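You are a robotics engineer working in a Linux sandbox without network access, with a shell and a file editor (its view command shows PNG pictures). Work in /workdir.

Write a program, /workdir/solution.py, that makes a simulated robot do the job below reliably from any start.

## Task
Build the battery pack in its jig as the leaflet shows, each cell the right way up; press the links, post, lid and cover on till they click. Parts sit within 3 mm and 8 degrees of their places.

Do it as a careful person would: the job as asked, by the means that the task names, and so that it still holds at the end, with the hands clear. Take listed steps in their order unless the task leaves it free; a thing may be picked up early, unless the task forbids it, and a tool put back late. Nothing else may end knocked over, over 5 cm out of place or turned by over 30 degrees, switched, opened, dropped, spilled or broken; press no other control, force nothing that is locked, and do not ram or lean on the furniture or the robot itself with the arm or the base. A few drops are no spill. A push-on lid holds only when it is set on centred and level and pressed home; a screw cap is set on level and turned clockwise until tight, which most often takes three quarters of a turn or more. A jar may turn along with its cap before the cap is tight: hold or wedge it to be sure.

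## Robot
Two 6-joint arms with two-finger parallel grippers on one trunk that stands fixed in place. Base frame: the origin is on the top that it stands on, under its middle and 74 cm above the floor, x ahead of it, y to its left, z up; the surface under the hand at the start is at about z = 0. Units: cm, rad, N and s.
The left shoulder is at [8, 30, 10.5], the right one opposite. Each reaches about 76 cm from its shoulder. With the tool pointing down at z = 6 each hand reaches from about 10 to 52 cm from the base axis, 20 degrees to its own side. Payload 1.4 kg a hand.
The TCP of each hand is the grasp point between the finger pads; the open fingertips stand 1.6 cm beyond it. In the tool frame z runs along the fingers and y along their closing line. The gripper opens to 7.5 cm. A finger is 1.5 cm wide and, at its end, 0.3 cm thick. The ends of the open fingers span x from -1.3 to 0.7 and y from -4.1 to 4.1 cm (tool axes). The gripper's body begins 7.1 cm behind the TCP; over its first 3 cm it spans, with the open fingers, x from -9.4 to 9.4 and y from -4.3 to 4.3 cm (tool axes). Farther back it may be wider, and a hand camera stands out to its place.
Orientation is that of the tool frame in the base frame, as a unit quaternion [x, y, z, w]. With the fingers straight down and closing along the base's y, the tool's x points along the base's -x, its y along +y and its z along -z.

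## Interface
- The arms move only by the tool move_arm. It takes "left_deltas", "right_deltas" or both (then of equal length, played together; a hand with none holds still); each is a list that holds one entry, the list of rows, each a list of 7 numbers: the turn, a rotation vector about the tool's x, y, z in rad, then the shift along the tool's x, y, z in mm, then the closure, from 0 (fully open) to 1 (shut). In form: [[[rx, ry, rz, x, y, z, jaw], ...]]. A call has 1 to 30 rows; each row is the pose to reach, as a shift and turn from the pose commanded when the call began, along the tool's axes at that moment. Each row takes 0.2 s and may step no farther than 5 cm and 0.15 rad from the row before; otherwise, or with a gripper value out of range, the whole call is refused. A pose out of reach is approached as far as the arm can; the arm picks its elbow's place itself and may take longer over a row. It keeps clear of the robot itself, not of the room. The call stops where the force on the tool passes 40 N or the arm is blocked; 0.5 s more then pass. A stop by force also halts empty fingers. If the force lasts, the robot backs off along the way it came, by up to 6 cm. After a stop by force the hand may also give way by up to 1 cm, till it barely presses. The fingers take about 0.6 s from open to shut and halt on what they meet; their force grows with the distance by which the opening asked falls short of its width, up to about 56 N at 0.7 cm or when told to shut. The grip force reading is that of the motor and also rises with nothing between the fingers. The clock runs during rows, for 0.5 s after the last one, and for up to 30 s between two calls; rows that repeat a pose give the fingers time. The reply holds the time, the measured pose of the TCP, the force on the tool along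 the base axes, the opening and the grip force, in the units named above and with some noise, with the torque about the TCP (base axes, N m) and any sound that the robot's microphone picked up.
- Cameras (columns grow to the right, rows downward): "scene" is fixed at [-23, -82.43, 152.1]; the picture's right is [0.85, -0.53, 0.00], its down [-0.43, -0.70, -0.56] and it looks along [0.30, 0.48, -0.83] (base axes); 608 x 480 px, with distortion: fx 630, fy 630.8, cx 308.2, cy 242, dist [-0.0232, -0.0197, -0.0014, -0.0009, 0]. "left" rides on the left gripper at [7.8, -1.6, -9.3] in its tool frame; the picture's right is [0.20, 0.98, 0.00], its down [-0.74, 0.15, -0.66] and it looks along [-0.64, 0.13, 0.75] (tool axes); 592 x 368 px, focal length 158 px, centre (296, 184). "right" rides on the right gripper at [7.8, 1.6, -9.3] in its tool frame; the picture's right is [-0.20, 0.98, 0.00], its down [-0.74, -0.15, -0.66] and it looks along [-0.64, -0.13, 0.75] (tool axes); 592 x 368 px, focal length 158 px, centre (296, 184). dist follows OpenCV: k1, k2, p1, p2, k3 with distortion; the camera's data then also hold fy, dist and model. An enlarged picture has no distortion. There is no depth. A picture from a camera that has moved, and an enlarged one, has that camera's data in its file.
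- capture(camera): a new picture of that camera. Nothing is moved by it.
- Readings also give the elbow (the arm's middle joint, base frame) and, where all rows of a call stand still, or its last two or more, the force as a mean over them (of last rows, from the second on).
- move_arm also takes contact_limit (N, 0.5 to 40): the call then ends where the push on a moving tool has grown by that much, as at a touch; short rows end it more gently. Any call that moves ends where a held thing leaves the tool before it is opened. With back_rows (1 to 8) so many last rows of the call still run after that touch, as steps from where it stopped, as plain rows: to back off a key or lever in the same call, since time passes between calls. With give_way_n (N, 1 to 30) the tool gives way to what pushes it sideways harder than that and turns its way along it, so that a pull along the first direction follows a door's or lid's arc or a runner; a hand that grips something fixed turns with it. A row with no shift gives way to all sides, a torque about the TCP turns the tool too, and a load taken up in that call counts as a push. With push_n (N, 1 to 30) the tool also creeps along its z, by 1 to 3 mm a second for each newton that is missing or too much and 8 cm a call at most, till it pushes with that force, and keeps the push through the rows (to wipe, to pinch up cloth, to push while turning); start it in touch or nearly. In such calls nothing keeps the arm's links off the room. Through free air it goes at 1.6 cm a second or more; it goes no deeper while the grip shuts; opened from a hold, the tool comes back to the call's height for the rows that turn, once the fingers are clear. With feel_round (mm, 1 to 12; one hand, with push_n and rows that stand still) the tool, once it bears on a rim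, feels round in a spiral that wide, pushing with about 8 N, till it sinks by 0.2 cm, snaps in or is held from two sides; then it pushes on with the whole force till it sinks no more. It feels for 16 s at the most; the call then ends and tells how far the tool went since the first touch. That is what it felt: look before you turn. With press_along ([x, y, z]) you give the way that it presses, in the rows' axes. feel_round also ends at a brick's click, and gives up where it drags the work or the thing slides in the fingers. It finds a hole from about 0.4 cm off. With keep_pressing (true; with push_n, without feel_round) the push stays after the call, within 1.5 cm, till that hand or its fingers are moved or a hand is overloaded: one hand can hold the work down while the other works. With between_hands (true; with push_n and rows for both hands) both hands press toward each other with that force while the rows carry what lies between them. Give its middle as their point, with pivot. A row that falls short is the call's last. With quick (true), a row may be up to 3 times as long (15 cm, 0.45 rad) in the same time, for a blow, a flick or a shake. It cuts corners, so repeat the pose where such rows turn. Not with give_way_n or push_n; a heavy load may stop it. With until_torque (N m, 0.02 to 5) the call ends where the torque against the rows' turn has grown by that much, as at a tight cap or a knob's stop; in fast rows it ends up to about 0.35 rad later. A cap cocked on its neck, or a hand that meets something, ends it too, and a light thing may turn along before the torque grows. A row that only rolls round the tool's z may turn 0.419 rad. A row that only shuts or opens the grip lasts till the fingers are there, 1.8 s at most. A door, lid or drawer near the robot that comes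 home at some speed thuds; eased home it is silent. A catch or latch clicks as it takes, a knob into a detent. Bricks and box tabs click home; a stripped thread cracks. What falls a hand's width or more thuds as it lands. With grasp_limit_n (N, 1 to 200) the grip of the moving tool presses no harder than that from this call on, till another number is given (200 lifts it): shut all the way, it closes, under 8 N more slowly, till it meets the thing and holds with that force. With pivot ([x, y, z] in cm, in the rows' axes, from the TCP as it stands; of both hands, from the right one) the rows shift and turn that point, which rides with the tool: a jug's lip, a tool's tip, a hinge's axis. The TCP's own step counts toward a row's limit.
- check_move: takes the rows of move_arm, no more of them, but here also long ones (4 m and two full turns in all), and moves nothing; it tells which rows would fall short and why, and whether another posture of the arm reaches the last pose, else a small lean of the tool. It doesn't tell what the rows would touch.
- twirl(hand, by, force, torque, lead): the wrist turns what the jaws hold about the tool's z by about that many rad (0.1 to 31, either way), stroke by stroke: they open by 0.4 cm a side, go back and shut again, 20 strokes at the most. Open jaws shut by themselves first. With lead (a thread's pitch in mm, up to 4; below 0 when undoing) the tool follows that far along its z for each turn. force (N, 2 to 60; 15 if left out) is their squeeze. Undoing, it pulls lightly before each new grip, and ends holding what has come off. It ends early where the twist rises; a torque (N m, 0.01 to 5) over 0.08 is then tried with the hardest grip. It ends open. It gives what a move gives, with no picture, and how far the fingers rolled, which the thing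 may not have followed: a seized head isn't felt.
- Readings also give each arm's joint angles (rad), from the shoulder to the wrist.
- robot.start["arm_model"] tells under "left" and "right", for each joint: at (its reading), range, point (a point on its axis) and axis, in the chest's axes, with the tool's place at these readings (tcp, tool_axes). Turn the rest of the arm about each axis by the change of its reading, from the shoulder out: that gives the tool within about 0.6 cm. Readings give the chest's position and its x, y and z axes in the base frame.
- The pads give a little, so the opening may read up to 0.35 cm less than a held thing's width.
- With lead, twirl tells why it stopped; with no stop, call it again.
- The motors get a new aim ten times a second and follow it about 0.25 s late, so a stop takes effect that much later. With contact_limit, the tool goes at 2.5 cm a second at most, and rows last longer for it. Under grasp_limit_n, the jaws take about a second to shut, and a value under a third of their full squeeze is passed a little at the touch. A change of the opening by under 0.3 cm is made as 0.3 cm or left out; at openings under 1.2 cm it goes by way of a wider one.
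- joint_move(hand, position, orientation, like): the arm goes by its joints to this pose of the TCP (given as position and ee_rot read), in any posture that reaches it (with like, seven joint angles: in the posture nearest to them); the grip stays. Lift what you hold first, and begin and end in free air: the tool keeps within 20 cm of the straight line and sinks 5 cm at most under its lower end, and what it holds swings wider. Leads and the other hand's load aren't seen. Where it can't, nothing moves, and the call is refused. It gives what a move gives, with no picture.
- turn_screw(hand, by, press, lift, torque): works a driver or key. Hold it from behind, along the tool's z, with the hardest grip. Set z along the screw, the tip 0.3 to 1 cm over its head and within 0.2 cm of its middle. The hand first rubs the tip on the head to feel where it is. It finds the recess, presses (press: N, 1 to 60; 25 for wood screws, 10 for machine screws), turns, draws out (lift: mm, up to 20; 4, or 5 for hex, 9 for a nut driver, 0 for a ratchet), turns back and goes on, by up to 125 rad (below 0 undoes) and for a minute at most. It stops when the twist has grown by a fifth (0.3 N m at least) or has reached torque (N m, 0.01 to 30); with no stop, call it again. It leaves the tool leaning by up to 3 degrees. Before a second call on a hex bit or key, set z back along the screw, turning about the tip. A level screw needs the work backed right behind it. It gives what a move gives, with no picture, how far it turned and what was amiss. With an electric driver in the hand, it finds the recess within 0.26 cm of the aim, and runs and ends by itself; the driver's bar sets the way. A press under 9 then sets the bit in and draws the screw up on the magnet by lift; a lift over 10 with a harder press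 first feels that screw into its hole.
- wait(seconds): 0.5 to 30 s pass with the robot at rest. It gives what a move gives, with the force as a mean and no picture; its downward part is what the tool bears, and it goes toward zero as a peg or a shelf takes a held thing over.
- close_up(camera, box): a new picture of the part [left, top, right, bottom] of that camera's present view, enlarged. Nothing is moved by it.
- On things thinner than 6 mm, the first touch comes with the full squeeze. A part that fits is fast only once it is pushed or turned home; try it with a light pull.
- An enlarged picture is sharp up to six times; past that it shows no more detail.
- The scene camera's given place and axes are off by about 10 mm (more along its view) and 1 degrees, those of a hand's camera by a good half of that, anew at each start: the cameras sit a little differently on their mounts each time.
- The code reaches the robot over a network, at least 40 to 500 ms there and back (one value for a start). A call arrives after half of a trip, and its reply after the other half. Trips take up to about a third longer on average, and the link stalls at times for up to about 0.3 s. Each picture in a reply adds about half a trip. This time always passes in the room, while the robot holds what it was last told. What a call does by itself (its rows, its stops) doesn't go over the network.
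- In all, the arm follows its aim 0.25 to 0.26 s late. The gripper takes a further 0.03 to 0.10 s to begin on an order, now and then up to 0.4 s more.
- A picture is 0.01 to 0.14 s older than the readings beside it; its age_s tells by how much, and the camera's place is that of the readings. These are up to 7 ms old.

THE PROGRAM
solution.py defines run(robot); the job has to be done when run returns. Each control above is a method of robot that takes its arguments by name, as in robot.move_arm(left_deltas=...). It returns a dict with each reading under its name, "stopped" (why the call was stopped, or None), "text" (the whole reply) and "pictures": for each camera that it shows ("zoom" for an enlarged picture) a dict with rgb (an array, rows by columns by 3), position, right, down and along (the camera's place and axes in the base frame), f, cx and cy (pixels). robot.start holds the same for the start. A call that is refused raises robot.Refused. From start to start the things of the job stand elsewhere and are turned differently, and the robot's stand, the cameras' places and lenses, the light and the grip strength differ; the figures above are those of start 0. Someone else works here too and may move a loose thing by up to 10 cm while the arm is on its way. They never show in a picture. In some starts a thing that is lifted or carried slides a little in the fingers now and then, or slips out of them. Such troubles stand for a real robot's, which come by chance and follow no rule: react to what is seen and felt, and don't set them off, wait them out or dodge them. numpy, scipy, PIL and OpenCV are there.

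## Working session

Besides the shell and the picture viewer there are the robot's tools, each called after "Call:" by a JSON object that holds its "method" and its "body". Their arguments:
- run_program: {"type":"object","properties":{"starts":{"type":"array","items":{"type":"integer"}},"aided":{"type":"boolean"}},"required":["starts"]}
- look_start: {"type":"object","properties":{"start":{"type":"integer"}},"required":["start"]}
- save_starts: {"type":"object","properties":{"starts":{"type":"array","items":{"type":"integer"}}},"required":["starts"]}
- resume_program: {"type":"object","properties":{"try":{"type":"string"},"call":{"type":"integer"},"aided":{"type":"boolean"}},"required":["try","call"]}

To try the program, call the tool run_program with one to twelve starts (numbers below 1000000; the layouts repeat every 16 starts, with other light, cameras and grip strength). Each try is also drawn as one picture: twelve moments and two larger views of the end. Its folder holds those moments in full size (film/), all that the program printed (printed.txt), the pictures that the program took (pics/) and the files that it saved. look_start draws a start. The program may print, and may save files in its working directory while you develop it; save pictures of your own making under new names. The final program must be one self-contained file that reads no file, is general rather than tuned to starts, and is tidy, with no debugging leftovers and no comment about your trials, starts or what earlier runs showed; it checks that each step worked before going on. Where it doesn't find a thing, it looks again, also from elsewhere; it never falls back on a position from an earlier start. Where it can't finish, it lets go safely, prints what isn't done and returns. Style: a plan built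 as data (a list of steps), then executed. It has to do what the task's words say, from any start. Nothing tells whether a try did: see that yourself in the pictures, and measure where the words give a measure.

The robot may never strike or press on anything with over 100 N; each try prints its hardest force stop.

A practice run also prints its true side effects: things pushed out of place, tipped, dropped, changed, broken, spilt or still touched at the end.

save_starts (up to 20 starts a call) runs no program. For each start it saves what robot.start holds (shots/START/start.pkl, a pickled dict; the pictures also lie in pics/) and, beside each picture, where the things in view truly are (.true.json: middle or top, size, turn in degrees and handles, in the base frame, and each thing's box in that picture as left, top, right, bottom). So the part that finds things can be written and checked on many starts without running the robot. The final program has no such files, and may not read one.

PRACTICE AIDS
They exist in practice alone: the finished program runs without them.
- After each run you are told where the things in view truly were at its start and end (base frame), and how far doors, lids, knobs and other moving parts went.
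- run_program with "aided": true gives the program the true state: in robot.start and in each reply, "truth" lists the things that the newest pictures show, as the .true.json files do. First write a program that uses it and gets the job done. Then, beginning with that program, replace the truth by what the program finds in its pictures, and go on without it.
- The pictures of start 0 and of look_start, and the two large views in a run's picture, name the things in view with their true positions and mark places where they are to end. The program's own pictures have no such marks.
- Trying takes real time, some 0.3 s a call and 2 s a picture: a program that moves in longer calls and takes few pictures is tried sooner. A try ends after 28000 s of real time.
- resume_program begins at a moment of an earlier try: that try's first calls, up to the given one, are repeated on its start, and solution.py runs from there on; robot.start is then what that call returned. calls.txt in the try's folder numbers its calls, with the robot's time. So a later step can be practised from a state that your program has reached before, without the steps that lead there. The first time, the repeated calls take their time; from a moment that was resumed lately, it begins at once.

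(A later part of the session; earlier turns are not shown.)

```bash
cd /workdir; ls; wc -l src/* dev/*; cat dev/mk.sh; cat src/a_geometry.py src/b_shapes.py
```

```text
__pycache__
dev
exp
pics
runs
shots
solution.py
src
start0
tmp
tools.py
  148 src/a_geometry.py
  137 src/b_shapes.py
  154 src/c_parts.py
  183 src/d_vision.py
  197 src/e_arm.py
  218 src/f_sight.py
   37 dev/common.py
   34 dev/f1.py
   20 dev/hooks.py
    3 dev/mk.sh
   37 dev/x1.py
   14 dev/x2.py
 1182 total
#!/bin/bash
cd /workdir; cat src/?_*.py "$@" > solution.py; python3 -c "
import time;t=time.time();exec(compile(''.join(open(f).read() for f in sorted(__import__('glob').glob('/workdir/src/?_*.py'))),'s','exec'));print('import %.1fs'%(time.time()-t))"; python3 -m py_compile solution.py; date
"""Builds the battery pack in its jig.

The hand cameras find the parts by colour and measure them by fitting edge
models. One Kalman filter holds the poses of the parts together with the errors
of both arms. A planner picks arm and grasp for each step of PLAN, with a stop on
the table where a part has to be turned or handed on. Units: cm, rad, N.
"""
import itertools
import math
from dataclasses import dataclass

import cv2
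import numpy as np
from scipy.spatial.transform import Rotation

cv2.setNumThreads(1)
PI = math.pi
X, Y, Z = range(3)
EYE = np.eye(4)


class Trouble(Exception):
    """A step did not go as it should."""


# ---------------------------------------------------------------- geometry

def spin(axis, angle):
    """Turns about X, Y or Z as 4x4 poses, for one angle or an array of them."""
    angle = np.asarray(angle, float)
    pose = np.tile(EYE, angle.shape + (1, 1))
    i, j = (axis + 1) % 3, (axis + 2) % 3
    pose[..., i, i] = pose[..., j, j] = np.cos(angle)
    pose[..., j, i] = np.sin(angle)
    pose[..., i, j] = -pose[..., j, i]
    return pose


def shift(x=0.0, y=0.0, z=0.0):
    offset = np.stack(np.broadcast_arrays(x, y, z), -1)
    pose = np.tile(EYE, offset.shape[:-1] + (1, 1))
    pose[..., :3, 3] = offset
    return pose


def inverse(pose):
    return np.linalg.inv(pose)


def nudge(step):
    """The pose for a rotation vector and a shift, given as six numbers."""
    step = np.array(step, float)
    pose = shift(*np.moveaxis(step[..., 3:], -1, 0))
    turns = Rotation.from_rotvec(step[..., :3].reshape(-1, 3)).as_matrix()
    pose[..., :3, :3] = turns.reshape(pose[..., :3, :3].shape)
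    return pose


def offset(first, second):
    """The six numbers that nudge one pose into another, in the axes of the first."""
    step = inverse(first) @ second
    turns = Rotation.from_matrix(step[..., :3, :3].reshape(-1, 3, 3)).as_rotvec()
    return np.concatenate([turns.reshape(step[..., :3, 3].shape), step[..., :3, 3]], -1)


def carry(pose, points):
    return points @ np.swapaxes(pose[..., :3, :3], -1, -2) + pose[..., None, :3, 3]


def length(vectors):
    return np.linalg.norm(vectors, axis=-1)


def unit(vectors):
    return vectors / np.maximum(length(vectors), 1e-12)[..., None]


def squared(pose):
    """The same pose with exactly orthogonal axes."""
    return nudge(offset(EYE, pose))


def grid(*axes):
    return np.stack(np.meshgrid(*axes, indexing="ij"), -1).reshape(-1, len(axes))


# ---------------------------------------------------------------- kinematics

SIDES = {"left": 1, "right": -1}
DOWN = spin(Y, PI)
UPPER_ARM, FOREARM, WRIST, CRANK = 26.4, 25.22, 7.4, 0.2402
TCP = shift(4.4, 0, 16.63)
LOWEST = np.array([-1.75, -1.2, 0.45, -1.536, -1.536, -2.059])
HIGHEST = np.array([1.75, 2.0, 2.9, 1.536, 1.536, 2.059])
FULL_GAP = 7.5


def shoulder(side):
    return shift(6, 30 * SIDES[side], 10.5)


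def camera_mount(side):
    sign = SIDES[side]
    return shift(7.78, -1.61 * sign, -9.28) @ spin(Z, PI / 2 - 0.2043 * sign) @ spin(X, -0.7163)


def links(side, joints):
    """Poses of the elbow, the wrist's two joints and the tool."""
    q = np.moveaxis(joints, -1, 0)
    elbow = shoulder(side) @ spin(Z, q[0]) @ shift(2) @ spin(Y, q[1] - PI / 2) @ shift(UPPER_ARM)
    pitch = elbow @ spin(Y, q[2] - CRANK) @ shift(FOREARM)
    wrist = pitch @ spin(Y, q[3] + CRANK) @ shift(WRIST)
    tool = wrist @ spin(Y, -PI / 2) @ spin(X, q[4]) @ spin(Z, q[5]) @ DOWN @ TCP
    return elbow, pitch, wrist, tool


def forward(side, joints):
    return links(side, joints)[-1]


def backward(side, tool):
    """Joint angles for tool poses; out of reach, the elbow comes out below its range."""
    wrist = inverse(shoulder(side)) @ tool @ inverse(TCP)
    heading = np.arctan2(wrist[..., 1, 3], wrist[..., 0, 3])
    wrist = spin(Z, -heading) @ wrist
    along = wrist[..., :3, 2]
    slope = np.arctan2(along[..., 0], -along[..., 2]) - PI / 2
    out = wrist[..., 0, 3] - 2 - WRIST * np.cos(slope)
    up = wrist[..., 2, 3] - WRIST * np.sin(slope)
    span = np.clip(np.hypot(out, up), 3, UPPER_ARM + FOREARM - 1e-6)
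    aim = np.arctan2(up, out)
    upper = aim + np.arccos((span ** 2 + UPPER_ARM ** 2 - FOREARM ** 2) / (2 * span * UPPER_ARM))
    lower = aim - np.arccos((span ** 2 + FOREARM ** 2 - UPPER_ARM ** 2) / (2 * span * FOREARM))
    swing = np.arcsin(np.clip(along[..., 1], -1, 1))
    rest = spin(X, -swing) @ spin(Y, slope + PI / 2) @ wrist @ DOWN
    roll = np.arctan2(rest[..., 1, 0], rest[..., 0, 0])
    return np.stack([heading, PI / 2 - upper, CRANK + upper - lower, lower - slope - CRANK, swing, roll], -1)


def joint_room(joints):
    """How far the nearest joint is from the end of its range."""
    return np.minimum(joints - LOWEST, HIGHEST - joints).min(-1)


def over_table(side, heading, radius, height, roll=0.0, tilt=0.0):
    """A tool pose given round the arm's own axis; headings count toward the robot's middle."""
    foot = shift(*shoulder(side)[:2, 3]) @ spin(Z, -SIDES[side] * heading)
    return foot @ shift(radius, 0, height) @ spin(Y, -tilt) @ spin(Z, -SIDES[side] * roll) @ DOWN


# ---------------------------------------------------------------- shapes

def slab(size_x, size_y, radius, levels, x=0.0, y=0.0):
    """Outlines of a rounded box, one for each level (height, inset)."""
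    arc = (np.arange(4)[:, None] + np.linspace(0, 1, 5)).ravel() * PI / 2
    corners = np.repeat([[1, 1], [-1, 1], [-1, -1], [1, -1]], 5, 0) * [size_x / 2 - radius, size_y / 2 - radius]
    return np.array([np.c_[corners + [x, y] + (radius - inset) * np.c_[np.cos(arc), np.sin(arc)], np.full(20, z)]
                     for z, inset in levels])


def rod(radius, levels, x=0.0, y=0.0, sides=32):
    arc = (np.arange(sides) + 0.5) * 2 * PI / sides
    ring = np.c_[np.cos(arc), np.sin(arc)] * 1.003
    return np.array([np.c_[[x, y] + (radius - inset) * ring, np.full(sides, z)] for z, inset in levels])


def block(*levels):
    """Rectangular outlines, one for each level (x0, x1, y0, y1, height)."""
    return np.array([[[x1, y1, z], [x0, y1, z], [x0, y0, z], [x1, y0, z]] for x0, x1, y0, y1, z in levels], float)


def box(x0, x1, y0, y1, *heights):
    return block(*[(x0, x1, y0, y1, z) for z in heights])


def plain(*heights):
    return [(z, 0.0) for z in heights]


def facing(outline):
    centred = outline - outline.mean(0)
    return unit(np.cross(centred, np.roll(centred, -1, 0)).sum(0))


@dataclass
class Solid:
    """A convex body through a stack of outlines; without foot or top, that outline draws no edge."""
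    paint: str
    outlines: np.ndarray
    creases: bool = False
    foot: bool = True
    top: bool = True

    def __post_init__(self):
        here, ahead = self.outlines, np.roll(self.outlines, -1, 1)
        self.walls = unit(np.cross(ahead[:-1] - here[:-1] + ahead[1:] - here[1:], here[1:] - here[:-1]))
        self.up = facing(here[0])
        self.normals = np.r_[self.walls.reshape(-1, 3), [-self.up, self.up]]
        self.depths = (self.normals * np.r_[here[:-1].reshape(-1, 3), here[[0, -1], 0]]).sum(1)
        self.corners = here.reshape(-1, 3)

    def edges(self):
        """Rows of start, end, the normals on both sides, and whether it shows as a crease."""
        here, ahead = self.outlines, np.roll(self.outlines, -1, 1)
        cap = np.tile(self.up, (1, here.shape[1], 1))
        faces = np.concatenate([-cap, self.walls, cap])
        level = np.dstack([here, ahead, faces[:-1], faces[1:]])[1 - self.foot:len(here) - 1 + self.top]
        rising = np.dstack([here[:-1], here[1:], np.roll(self.walls, 1, 1), self.walls])
        rows = np.concatenate([level, rising]).reshape(-1, 12)
        return np.c_[rows, ((rows[:, 6:9] * rows[:, 9:]).sum(1) < 0.87) & self.creases]

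    def triangles(self):
        here, ahead = self.outlines, np.roll(self.outlines, -1, 1)
        hubs = np.broadcast_to(here.mean(1, keepdims=True), here.shape)
        sets = [(here[:-1], ahead[:-1], ahead[1:]), (here[:-1], ahead[1:], here[1:]),
                (hubs[0], ahead[0], here[0]), (hubs[-1], here[-1], ahead[-1])]
        return np.concatenate([np.stack(corners, -2).reshape(-1, 3, 3) for corners in sets])

    def contains(self, points, margin=0.0):
        return (points @ self.normals.T < self.depths + margin).all(-1)

    def hides(self, points, eye, margin):
        room = self.depths + margin - points @ self.normals.T
        rate = (eye - points) @ self.normals.T
        with np.errstate(all="ignore"):
            reach = room / rate
        enter, leave = np.where(rate < 0, reach, -1).max(1), np.where(rate > 0, reach, 1).min(1)
        return (enter < leave) & (leave * length(eye - points) > 0.03)


@dataclass
class Mark:
    """A flat convex patch: a label, or the mouth of a hole."""
    paint: str
    outline: np.ndarray

    def __post_init__(self):
        self.outline = self.outline.reshape(-1, 3)
        self.up = facing(self.outline)

    def edges(self):
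        ups = np.tile(self.up, (len(self.outline), 2))
        return np.c_[self.outline, np.roll(self.outline, -1, 0), ups, np.ones(len(ups))]

    def covers(self, points):
        inward = np.cross(self.up, np.roll(self.outline, -1, 0) - self.outline)
        inside = (points @ inward.T > (inward * self.outline).sum(1)).all(1)
        return inside & (np.abs((points - self.outline[0]) @ self.up) < 0.1)


def scatter(triangles, count):
    """Evenly spread points on triangles, with their normals, triangle numbers and area each."""
    across = np.cross(triangles[:, 1] - triangles[:, 0], triangles[:, 2] - triangles[:, 0])
    total = np.cumsum(length(across) / 2)
    index = np.searchsorted(total, (np.arange(count) + 0.5) / count * total[-1])
    u, v = np.sqrt(np.arange(count) * 0.7548777 % 1), np.arange(count) * 0.5698403 % 1
    points = np.einsum("kn,nkj->nj", [1 - u, u * (1 - v), u * v], triangles[index])
    return points, unit(across)[index], index, total[-1] / count


class Shape:
    """What a thing looks like: its edges, and spots of paint all over its surface."""

    def __init__(self, *pieces):
        self.solids = [piece for piece in pieces if isinstance(piece, Solid)]
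        self.edges = np.concatenate([piece.edges() for piece in pieces])
        self.corners = np.concatenate([solid.corners for solid in self.solids])
        self.middle = (self.corners.min(0) + self.corners.max(0)) / 2
        self.radius = length(self.corners - self.middle).max()
        triangles = [solid.triangles() for solid in self.solids]
        spots, normals, index, self.spot_area = scatter(np.concatenate(triangles), int(300 + 130 * self.radius))
        paints = np.repeat([solid.paint for solid in self.solids], [len(t) for t in triangles]).astype(object)[index]
        for piece in pieces:
            if isinstance(piece, Mark):
                paints[piece.covers(spots)] = piece.paint
        shown = ~np.any([solid.contains(spots + 0.02 * normals) for solid in self.solids], 0) & (paints != "any")
        self.spots, self.normals, self.paints = spots[shown], normals[shown], paints[shown]

    def hides(self, points, eye, margin=-0.015):
        """Which points this shape hides from the eye, all in its own axes."""
        near = length(np.cross(unit(points - eye), self.middle - eye)) < self.radius + 1
        hidden = np.zeros(len(points), bool)
        if near.any():
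            hidden[near] = np.any([solid.hides(points[near], eye, margin) for solid in self.solids], 0)
        return hidden
```

```bash
cd /workdir; cat src/c_parts.py src/d_vision.py
```

```text
# ---------------------------------------------------------------- the parts

HOLES = [((column - 2) * 2.7, row * 1.3) for column in range(5) for row in (1, -1)]
LINK_FINS = [(-1.35, 1.3), (-1.35, -1.3), (4.05, 1.3), (4.05, -1.3)]
POST_FIN, SENSOR_HOLE = (-5.4, 0.0), (1.35, 0.0)


def base_shape():
    fin = block((-0.125, 0.125, -0.5, 0.5, 3.0), (-0.125, 0.125, -0.5, 0.5, 5.2), (-0.075, 0.075, -0.45, 0.45, 5.4))
    fins = [shift(*at) for at in LINK_FINS] + [shift(*POST_FIN) @ spin(Z, PI / 2)]
    labels = [spin(Z, turn) @ shift(2.484 * k, -2.8) @ spin(X, PI / 2) for k in range(-2, 3) for turn in (0, PI)]
    return Shape(Solid("teal", slab(13.9, 5.6, 0.92, plain(0.16, 2.47)), creases=True),
                 Solid("teal", slab(13.5, 5.2, 0.7, plain(2.47, 3.0)), creases=True, foot=False),
                 Solid("yellow", box(-7.7, -6.85, -0.7, 0.7, 0.2, 2.0), creases=True),
                 *[Solid("teal", carry(pose, fin), foot=False) for pose in fins],
                 *[Mark("teal", rod(1.162, plain(2.96), *at)) for at in HOLES],
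                 Mark("teal", rod(0.442, plain(2.96), *SENSOR_HOLE)),
                 *[Mark("any", carry(pose, box(-1, 1, 1.28, 2.07, 0))) for pose in labels])


def jig_shape():
    def rail(paint, turn, start, end, inner):
        levels = [(start, end, inner + cut, inner + 0.81, z) for cut, z in ((0, 0.2), (0, 1.0), (0.2, 1.2))]
        return Solid(paint, carry(spin(Z, turn), block(*levels)), creases=True)
    return Shape(Solid("steel", slab(19.55, 8.77, 0.48, plain(0.03, 0.16))),
                 rail("steel", 0, -6, 6, 2.855), rail("steel", PI, -6, 6, 2.855), rail("steel", -PI / 2, -2.8, 2.8, 7),
                 rail("yellow", PI / 2, 0.8, 2.8, 7), rail("yellow", PI / 2, -2.8, -0.8, 7),
                 *[Solid("any", rod(0.48, plain(0.3, 0.6), x, y, sides=6)) for x in (-8.9, 8.9) for y in (-3.41, 3.41)])


def rack_shape():
    return Shape(Solid("wood", slab(20.8, 9.2, 0.42, plain(0, 1.25)), creases=True),
                 *[Solid("any", box(x - 0.8, x + 0.8, -0.88, 0.88, 0, 0.15)) for x in (-11.2, 11.2)],
                 *[Mark("any", rod(1.195, plain(1.25), 4.2 * k, y)) for k in range(-2, 3) for y in (-2.7, 2.7)])


def stand_shape():
    return Shape(Solid("wood", slab(3.22, 3.22, 0.42, plain(0, 1.45)), creases=True),
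                 Solid("metal", box(-3.2, 3.2, -0.88, 0.88, 0, 0.12)), Mark("any", rod(0.477, plain(1.45))),
                 *[Solid("any", rod(0.47, plain(0.22, 0.55), x, sides=6)) for x in (-2.5, 2.5)])


def sensor_shape():
    return Shape(Solid("metal", rod(0.4, [(0, 0.08), (0.08, 0), (2.9, 0)]), creases=True),
                 Solid("white", rod(0.4, [(2.9, 0), (4.12, 0), (4.2, 0.08)]), foot=False))


def cell_shape():
    return Shape(Solid("green", rod(1.1, [(0, 0.05), (0.05, 0), (3.38, 0)]), top=False),
                 Solid("red", rod(1.102, plain(3.38, 4.1)), creases=True),
                 Solid("green", rod(1.1, [(4.1, 0), (4.25, 0), (4.3, 0.05)]), foot=False),
                 Mark("red", rod(0.96, plain(4.3))), Mark("metal", rod(0.455, plain(4.33))),
                 Mark("metal", rod(0.9, plain(0))[:, ::-1]))


def link_shape():
    return Shape(Solid("orange", slab(4.4, 1.6, 0.5, [(0, 0), (0.9, 0), (0.94, 0.04)])),
                 Mark("any", box(-0.156, 0.156, -0.537, 0.537, 0.94)),
                 *[Mark("metal", box(x - 0.796, x + 0.796, -0.398, 0.398, 0.98)) for x in (-1.2, 1.2)])


def post_shape():
    return Shape(Solid("black", slab(2.0, 2.6, 0.35, [(0.95, 0), (4.44, 0), (4.6, 0.16)]), foot=False),
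                 Solid("black", box(-1, 1, -1.3, 1.3, 0, 0.95)),
                 Solid("black", slab(1.6, 0.95, 0.15, plain(0, 0.95), y=1.725)),
                 Solid("red", slab(1.6, 0.95, 0.15, plain(0, 0.95), y=-1.725)))


def lid_shape():
    return Shape(Solid("teal", slab(14.1, 5.75, 0.93, [(0, 0), (3.45, 0), (3.6, 0.15)])),
                 Mark("hole", box(-6.46, -4.38, -1.32, 1.32, 3.6)))


def cover_shape():
    return Shape(Solid("yellow", slab(2.53, 3.13, 0.53, [(0, 0), (2.08, 0), (2.2, 0.12)])))


def finger_solids(gap, root=-4.0):
    """Both fingers at this opening, in the tool's axes, from the tips back to the given z."""
    tip, waist = np.array([-0.58, 0.65, 0, 0.285, 1.6]), np.array([-2.85, 0.7, 0.06, 0.73, -1.14])
    back = waist + np.array([0.9, -0.035, -0.067, -0.38, 1]) * (root - waist[4])
    solids = []
    for outlines, top in ((block(back, waist), False), (block(waist, tip), True)):
        outlines = outlines + [0, gap / 2, 0]
        solids += [Solid("black", side, foot=False, top=top) for side in (outlines, outlines[:, ::-1] * [1, -1, 1])]
    return solids


GRIPPER_BODY = Solid("black", box(-9.4, 0.9, -4.3, 4.3, -12.0, -6.9))


@dataclass
class Grasp:
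    """Where the tool stands in a part's own axes, how wide the part is there, and how poor a hold it is."""
    pose: np.ndarray
    width: float
    cost: float


def grasps(width, turns, pads, leans, upside_down=False):
    """Grasps across the part's y, turned about its z, with the pads at (x, z, cost), leaning by some degrees."""
    flip = spin(Y, PI) if upside_down else EYE
    return [Grasp(spin(Z, turn) @ shift(x, 0, z) @ flip @ spin(Y, math.radians(lean)) @ DOWN @ shift(z=-1.0), width, cost)
            for turn in turns for x, z, cost in pads for lean in leans]


def fan(degrees, step):
    return np.arange(-degrees, degrees + 1, step)


@dataclass
class Kind:
    """A sort of thing: the ways it lies on a table, the turns about its z that leave it the same,
    and the grasps that hold it. The first few rests (parks) will do for setting it down."""
    name: str
    shape: Shape
    count: int = 1
    rests: tuple = (EYE,)
    twins: int = 1
    grasps: tuple = ()
    parks: int = 1

    def __post_init__(self):
        self.paint = self.shape.solids[0].paint
        self.twins = spin(Z, np.arange(self.twins) * 2 * PI / self.twins)
        rests = np.array(self.rests)
        corners = carry(rests, self.shape.corners)
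        middles = carry(rests, self.shape.middle[None])[:, 0]
        self.rests = shift(-middles[:, X], -middles[:, Y], -corners[..., Z].min(1)) @ rests


BOTH, ACROSS = (0, PI), (PI / 2, -PI / 2)
FLIPPED, ON_SIDES = spin(Y, PI), (spin(Y, PI / 2), spin(Y, -PI / 2))
JIG = Kind("jig", jig_shape())
RACK = Kind("rack", rack_shape(), twins=2)
STAND = Kind("sensor stand", stand_shape(), twins=2)
BASE = Kind("base", base_shape(), grasps=grasps(
    5.6, BOTH, [(x, z, abs(x) / 4 + z - 2) for x in fan(4, 2) for z in (2.0, 2.3)], fan(30, 10)))
LID = Kind("lid", lid_shape(), grasps=grasps(5.75, BOTH, [(x, 2.2, abs(x) / 3) for x in fan(4, 2)], fan(30, 10)))
COVER = Kind("cover", cover_shape(), twins=2, grasps=(
    grasps(3.13, [0], [(0, 1.3, 0)], fan(40, 10)) + grasps(2.53, [PI / 2], [(0, 1.3, 0)], fan(40, 10))))
LINK = Kind("link", link_shape(), count=4, twins=2, grasps=(
    grasps(1.6, [0], [(0, 0.82, 0), (0, 0.94, 0.3), (0, 1.06, 0.8)], fan(40, 5))
    + grasps(4.4, [PI / 2], [(0, 0.82, 1.0), (0, 0.94, 1.3)], fan(20, 10))))
POST = Kind("post", post_shape(), rests=(EYE, *ON_SIDES), grasps=(
    grasps(2.6, BOTH, [(0, 3.3, 0), (0.3, 3.3, 0.2), (-0.3, 3.3, 0.2)], fan(65, 5))
    + grasps(2.0, ACROSS, [(0, 3.3, 0)], fan(30, 10))))
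CELL = Kind("cell", cell_shape(), count=10, rests=(EYE, FLIPPED, ON_SIDES[0]), twins=12, parks=2, grasps=(
    grasps(2.2, [0], [(0, 3.7, 0)], fan(60, 6)) + grasps(2.2, [0], [(0, 0.6, 0)], fan(60, 6), upside_down=True)))
SENSOR = Kind("sensor", sensor_shape(), rests=(EYE, ON_SIDES[0]), twins=12, parks=0, grasps=(
    grasps(0.8, [0], [(0, 3.5, 0)], fan(30, 6))))
KINDS = (JIG, RACK, BASE, LID, STAND, COVER, LINK, POST, CELL, SENSOR)


# ---------------------------------------------------------------- vision

# For each paint: its palest and deepest tint (log of red and of blue over green), the
# scatter of the tint, and the range of its log brightness against the table's.
PAINTS = {
    "teal": ((-0.55, -0.07), (-1.5, -0.12), 0.07, (-2.2, 0.5)),
    "green": ((-0.45, -0.55), (-0.85, -0.8), 0.1, (-1.8, 0.5)),
    "wood": ((0.2, -0.33), (0.36, -0.7), 0.04, (-1.0, 0.7)),
    "yellow": ((0.18, -0.7), (0.27, -2.1), 0.045, (-1.3, 0.7)),
    "orange": ((0.4, -0.55), (0.68, -1.5), 0.06, (-1.2, 0.6)),
    "red": ((0.6, -0.08), (1.6, -0.25), 0.1, (-1.6, 0.4)),
    "steel": ((0.0, 0.02), (-0.04, 0.14), 0.04, (-0.9, 0.5)),
    "metal": ((0.0, 0.0), (-0.03, 0.1), 0.05, (-1.0, 1.2)),
    "white": ((0.0, 0.0), (0.05, -0.08), 0.04, (0.1, 1.2)),
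    "black": ((0.0, 0.02), (-0.06, -0.03), 0.06, (-3.0, -0.2)),
    "hole": ((0.0, 0.0), (-0.6, -0.1), 0.15, (-4.0, -1.4)),
}
RANDOM = np.random.default_rng(0)


def tints(rgb):
    logs = np.log(cv2.GaussianBlur(rgb.astype(np.float32), (0, 0), 0.7) + 6)
    return np.dstack([logs[..., 0] - logs[..., 1], logs[..., 2] - logs[..., 1], logs.mean(2)])


def paint_distance(tint, pale, deep, spread, brightness):
    along = np.float32(deep) - np.float32(pale)
    away = tint[..., :2] - np.float32(pale)
    away -= np.clip(away @ along / (along @ along + 1e-9), 0, 1)[..., None] * along
    outside = tint[..., 2] - np.clip(tint[..., 2], *brightness)
    return np.sqrt((away[..., 0] ** 2 + away[..., 1] ** 2) / spread ** 2 + (outside / 0.12) ** 2)


class Picture:
    """One picture of a hand camera; all poses given to it are in the camera's axes."""

    def __init__(self, data, balance, table):
        self.rgb, self.focal = data["rgb"], data["f"]
        self.centre = np.array([data["cx"], data["cy"]]) - 0.5
        self.size = np.array(self.rgb.shape[1::-1])
        self.smooth = cv2.GaussianBlur(self.rgb.astype(np.float32), (0, 0), 0.7)
        self.tint = tints(self.rgb) - np.float32(balance)
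        self.off_table = paint_distance(self.tint, table * 0.85, table * 1.3, 0.04, (-1.4, 0.6))
        self.covered = np.zeros(self.rgb.shape[:2], bool)
        self.scores = {}

    def project(self, points):
        return self.focal * points[..., :2] / np.maximum(points[..., 2:], 0.5) + self.centre

    def rays(self, pixels):
        return np.c_[(pixels - self.centre) / self.focal, np.ones(len(pixels))]

    def inside(self, pixels, border=0):
        return ((pixels >= border) & (pixels <= self.size - 1 - border)).all(-1)

    def index(self, pixels):
        pixels = np.clip(np.rint(pixels), 0, self.size - 1).astype(int)
        return pixels[..., 1], pixels[..., 0]

    def mask(self, placed, grow=0):
        """The pixels that groups of solids at their poses take up."""
        mask = np.zeros(self.rgb.shape[:2], np.uint8)
        for solids, pose in placed:
            for solid in solids:
                corners = carry(pose, solid.corners)
                if (corners[:, 2] > 1).any():
                    hull = cv2.convexHull(np.rint(self.project(corners)).astype(np.int32))
                    cv2.fillConvexPoly(mask, hull, 1)
                    cv2.polylines(mask, [hull], True, 1, 1 + 2 * int(grow))
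        return mask > 0

    def score(self, paint):
        """From 1 where a pixel shows this paint to -1 where it does not."""
        if paint not in self.scores:
            distance = paint_distance(self.tint, *PAINTS[paint])
            self.scores[paint] = np.clip(np.minimum(3, self.off_table) - distance, -1, 1) * ~self.covered
        return self.scores[paint]

    def paint_match(self, shape, poses, chosen=slice(None)):
        """For each pose, the area in pixels that shows the right paint less the area that does not,
        and the whole area in view. A shape's rarer paints count more."""
        spots, paints = carry(poses, shape.spots[chosen]), shape.paints[chosen]
        normals = shape.normals[chosen] @ np.swapaxes(poses[..., :3, :3], -1, -2)
        pixels = self.project(spots)
        rows, columns = self.index(pixels)
        area = np.maximum(-(spots * normals).sum(-1), 0) / np.maximum(spots[..., 2], 2) ** 3
        area *= shape.spot_area * self.focal ** 2 * (self.inside(pixels) & ~self.covered[rows, columns])
        match = whole = np.zeros(poses.shape[:-2])
        for paint in set(paints):
            some = paints == paint
            weight = area[..., some] * (1 if paint == shape.solids[0].paint else 2)
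            match = match + (weight * self.score(paint)[rows[..., some], columns[..., some]]).sum(-1)
            whole = whole + weight.sum(-1)
        return match, whole

    def climb(self, shape, poses, steps, chosen=slice(None), tries=48, rounds=9):
        """Random search from each pose for the best match of paint; steps holds, for each, a matrix
        that turns unit noise into a likely nudge."""
        count = np.arange(len(poses))
        noise = np.zeros((len(poses), 6))
        scale = 30 / max(self.paint_match(shape, poses, chosen)[1].max(), 30)
        for size in np.geomspace(1.3, 0.06, rounds):
            trial = noise[:, None] + size * RANDOM.normal(size=(len(poses), tries, 6)) * (np.arange(tries) > 0)[:, None]
            moved = poses[:, None] @ nudge(trial @ np.swapaxes(steps, 1, 2))
            match = self.paint_match(shape, moved, chosen)[0]
            best = (match * scale - 0.25 * (trial ** 2).sum(-1)).argmax(1)
            noise = trial[count, best]
        return moved[count, best], match[count, best]

    def blur(self, shape, pose, spread):
        """By how many pixels the shape's corners may be off, for this spread of its pose."""
        corners = shape.corners[::7]
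        moved = self.project(carry(pose @ nudge(0.1 * np.linalg.cholesky(spread).T), corners))
        return 10 * np.sqrt((length(moved - self.project(carry(pose, corners))) ** 2).sum(0).mean())

    @staticmethod
    def unhidden(shape, pose, points, others, itself=True):
        seen = ~shape.hides(points, inverse(pose)[:3, 3]) if itself else np.ones(len(points), bool)
        for other, other_pose in others:
            back = inverse(other_pose)
            seen[seen] = ~other.hides(carry(back @ pose, points[seen]), back[:3, 3], 0.01)
        return seen

    def outline(self, shape, pose, others, spacing=4.0):
        """Points along the shape's visible edges, with the edges' directions."""
        edges = shape.edges
        toward = inverse(pose)[:3, 3] - edges[:, :3]
        one, other = (toward * edges[:, 6:9]).sum(1) > 0, (toward * edges[:, 9:12]).sum(1) > 0
        edges = edges[(one != other) | (one & (edges[:, 12] > 0))]
        spans = length(self.project(carry(pose, edges[:, 3:6])) - self.project(carry(pose, edges[:, :3])))
        ends = np.r_[0, np.cumsum(np.minimum(spans, 1500))]
        marks = np.arange(spacing / 2, ends[-1], spacing)
        index = np.searchsorted(ends, marks) - 1
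        along = edges[index, 3:6] - edges[index, :3]
        points = edges[index, :3] + ((marks - ends[index]) / np.diff(ends)[index])[:, None] * along
        pixels = self.project(carry(pose, points))
        keep = self.inside(pixels, 4) & ~self.covered[self.index(pixels)]
        keep[keep] = self.unhidden(shape, pose, points[keep], others)
        return points[keep], unit(along[keep])

    def nearest_edges(self, pixels, across, reach):
        """How far across each pixel the likeliest edge lies, and how clear it is (0 to 1)."""
        steps = np.arange(-reach - 1, reach + 1.01, 0.5)
        lines = pixels[:, None] + steps[:, None] * across[:, None]
        along = across[:, None, ::-1] * [-1, 1]
        profile = sum(cv2.remap(self.smooth, np.float32(lines + k * along), None, cv2.INTER_LINEAR,
                                borderMode=cv2.BORDER_REPLICATE) for k in (-1.5, 0, 1.5)) / 3
        change = profile[:, 2:] - profile[:, :-2]
        grey = change.mean(2, keepdims=True)
        slope = np.sqrt(grey[..., 0] ** 2 + 2 * ((change - grey) ** 2).sum(2))
        before, here, after, steps = slope[:, :-2], slope[:, 1:-1], slope[:, 2:], steps[2:-2]
        merit = ((here >= before) & (here > after)) * np.minimum(here, 25) * np.exp(-(steps / reach) ** 2)
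        best = np.arange(len(pixels)), merit.argmax(1)
        bend = np.minimum(before[best] - 2 * here[best] + after[best], -1e-6)
        clarity = np.clip((here[best] - 3) / 7, 0, 1) * (merit[best] > 0)
        return steps[best[1]] + np.clip(0.25 * (before[best] - after[best]) / bend, -0.5, 0.5), clarity

    def fit(self, shape, pose, expected, spread, others=()):
        """Draws the shape's edges onto the picture's, from a pose near by. Gives the pose, what the
        picture tells about it (an information matrix) and the share of the edges that were met."""
        prior = np.linalg.inv(spread)
        for turn, reach in enumerate((9, 7, 5, 4, 3, 2.5, 2, 2)):
            if turn % 3 == 0:
                points, along = self.outline(shape, pose, others)
            if len(points) < 12:
                return pose, np.zeros((6, 6)), 0.0
            pixels = self.project(carry(pose, points))
            across = unit(self.project(carry(pose, points + 0.01 * along)) - pixels)[:, ::-1] * [1, -1]
            distance, clarity = self.nearest_edges(pixels, across, reach)
            targets, scale = pixels + across * distance[:, None], max(0.9, reach / 2.5)
            for _ in range(3):
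                seen = carry(pose, points)
                miss = ((self.project(seen) - targets) * across).sum(1)
                pull = np.c_[across, -(across * seen[:, :2]).sum(1) / seen[:, 2]] * self.focal / seen[:, 2:]
                pull = pull @ pose[:3, :3]
                slopes = np.c_[np.cross(points, pull), pull]
                weights = 0.3 * clarity / (scale * (1 + (miss / scale) ** 2)) ** 2
                information = slopes.T @ (slopes * weights[:, None])
                push = slopes.T @ (weights * miss) + prior @ offset(expected, pose)
                pose = pose @ nudge(-np.linalg.solve(information + prior, push))
        return pose, information, float((clarity * (np.abs(miss) < 1.1)).mean())
```

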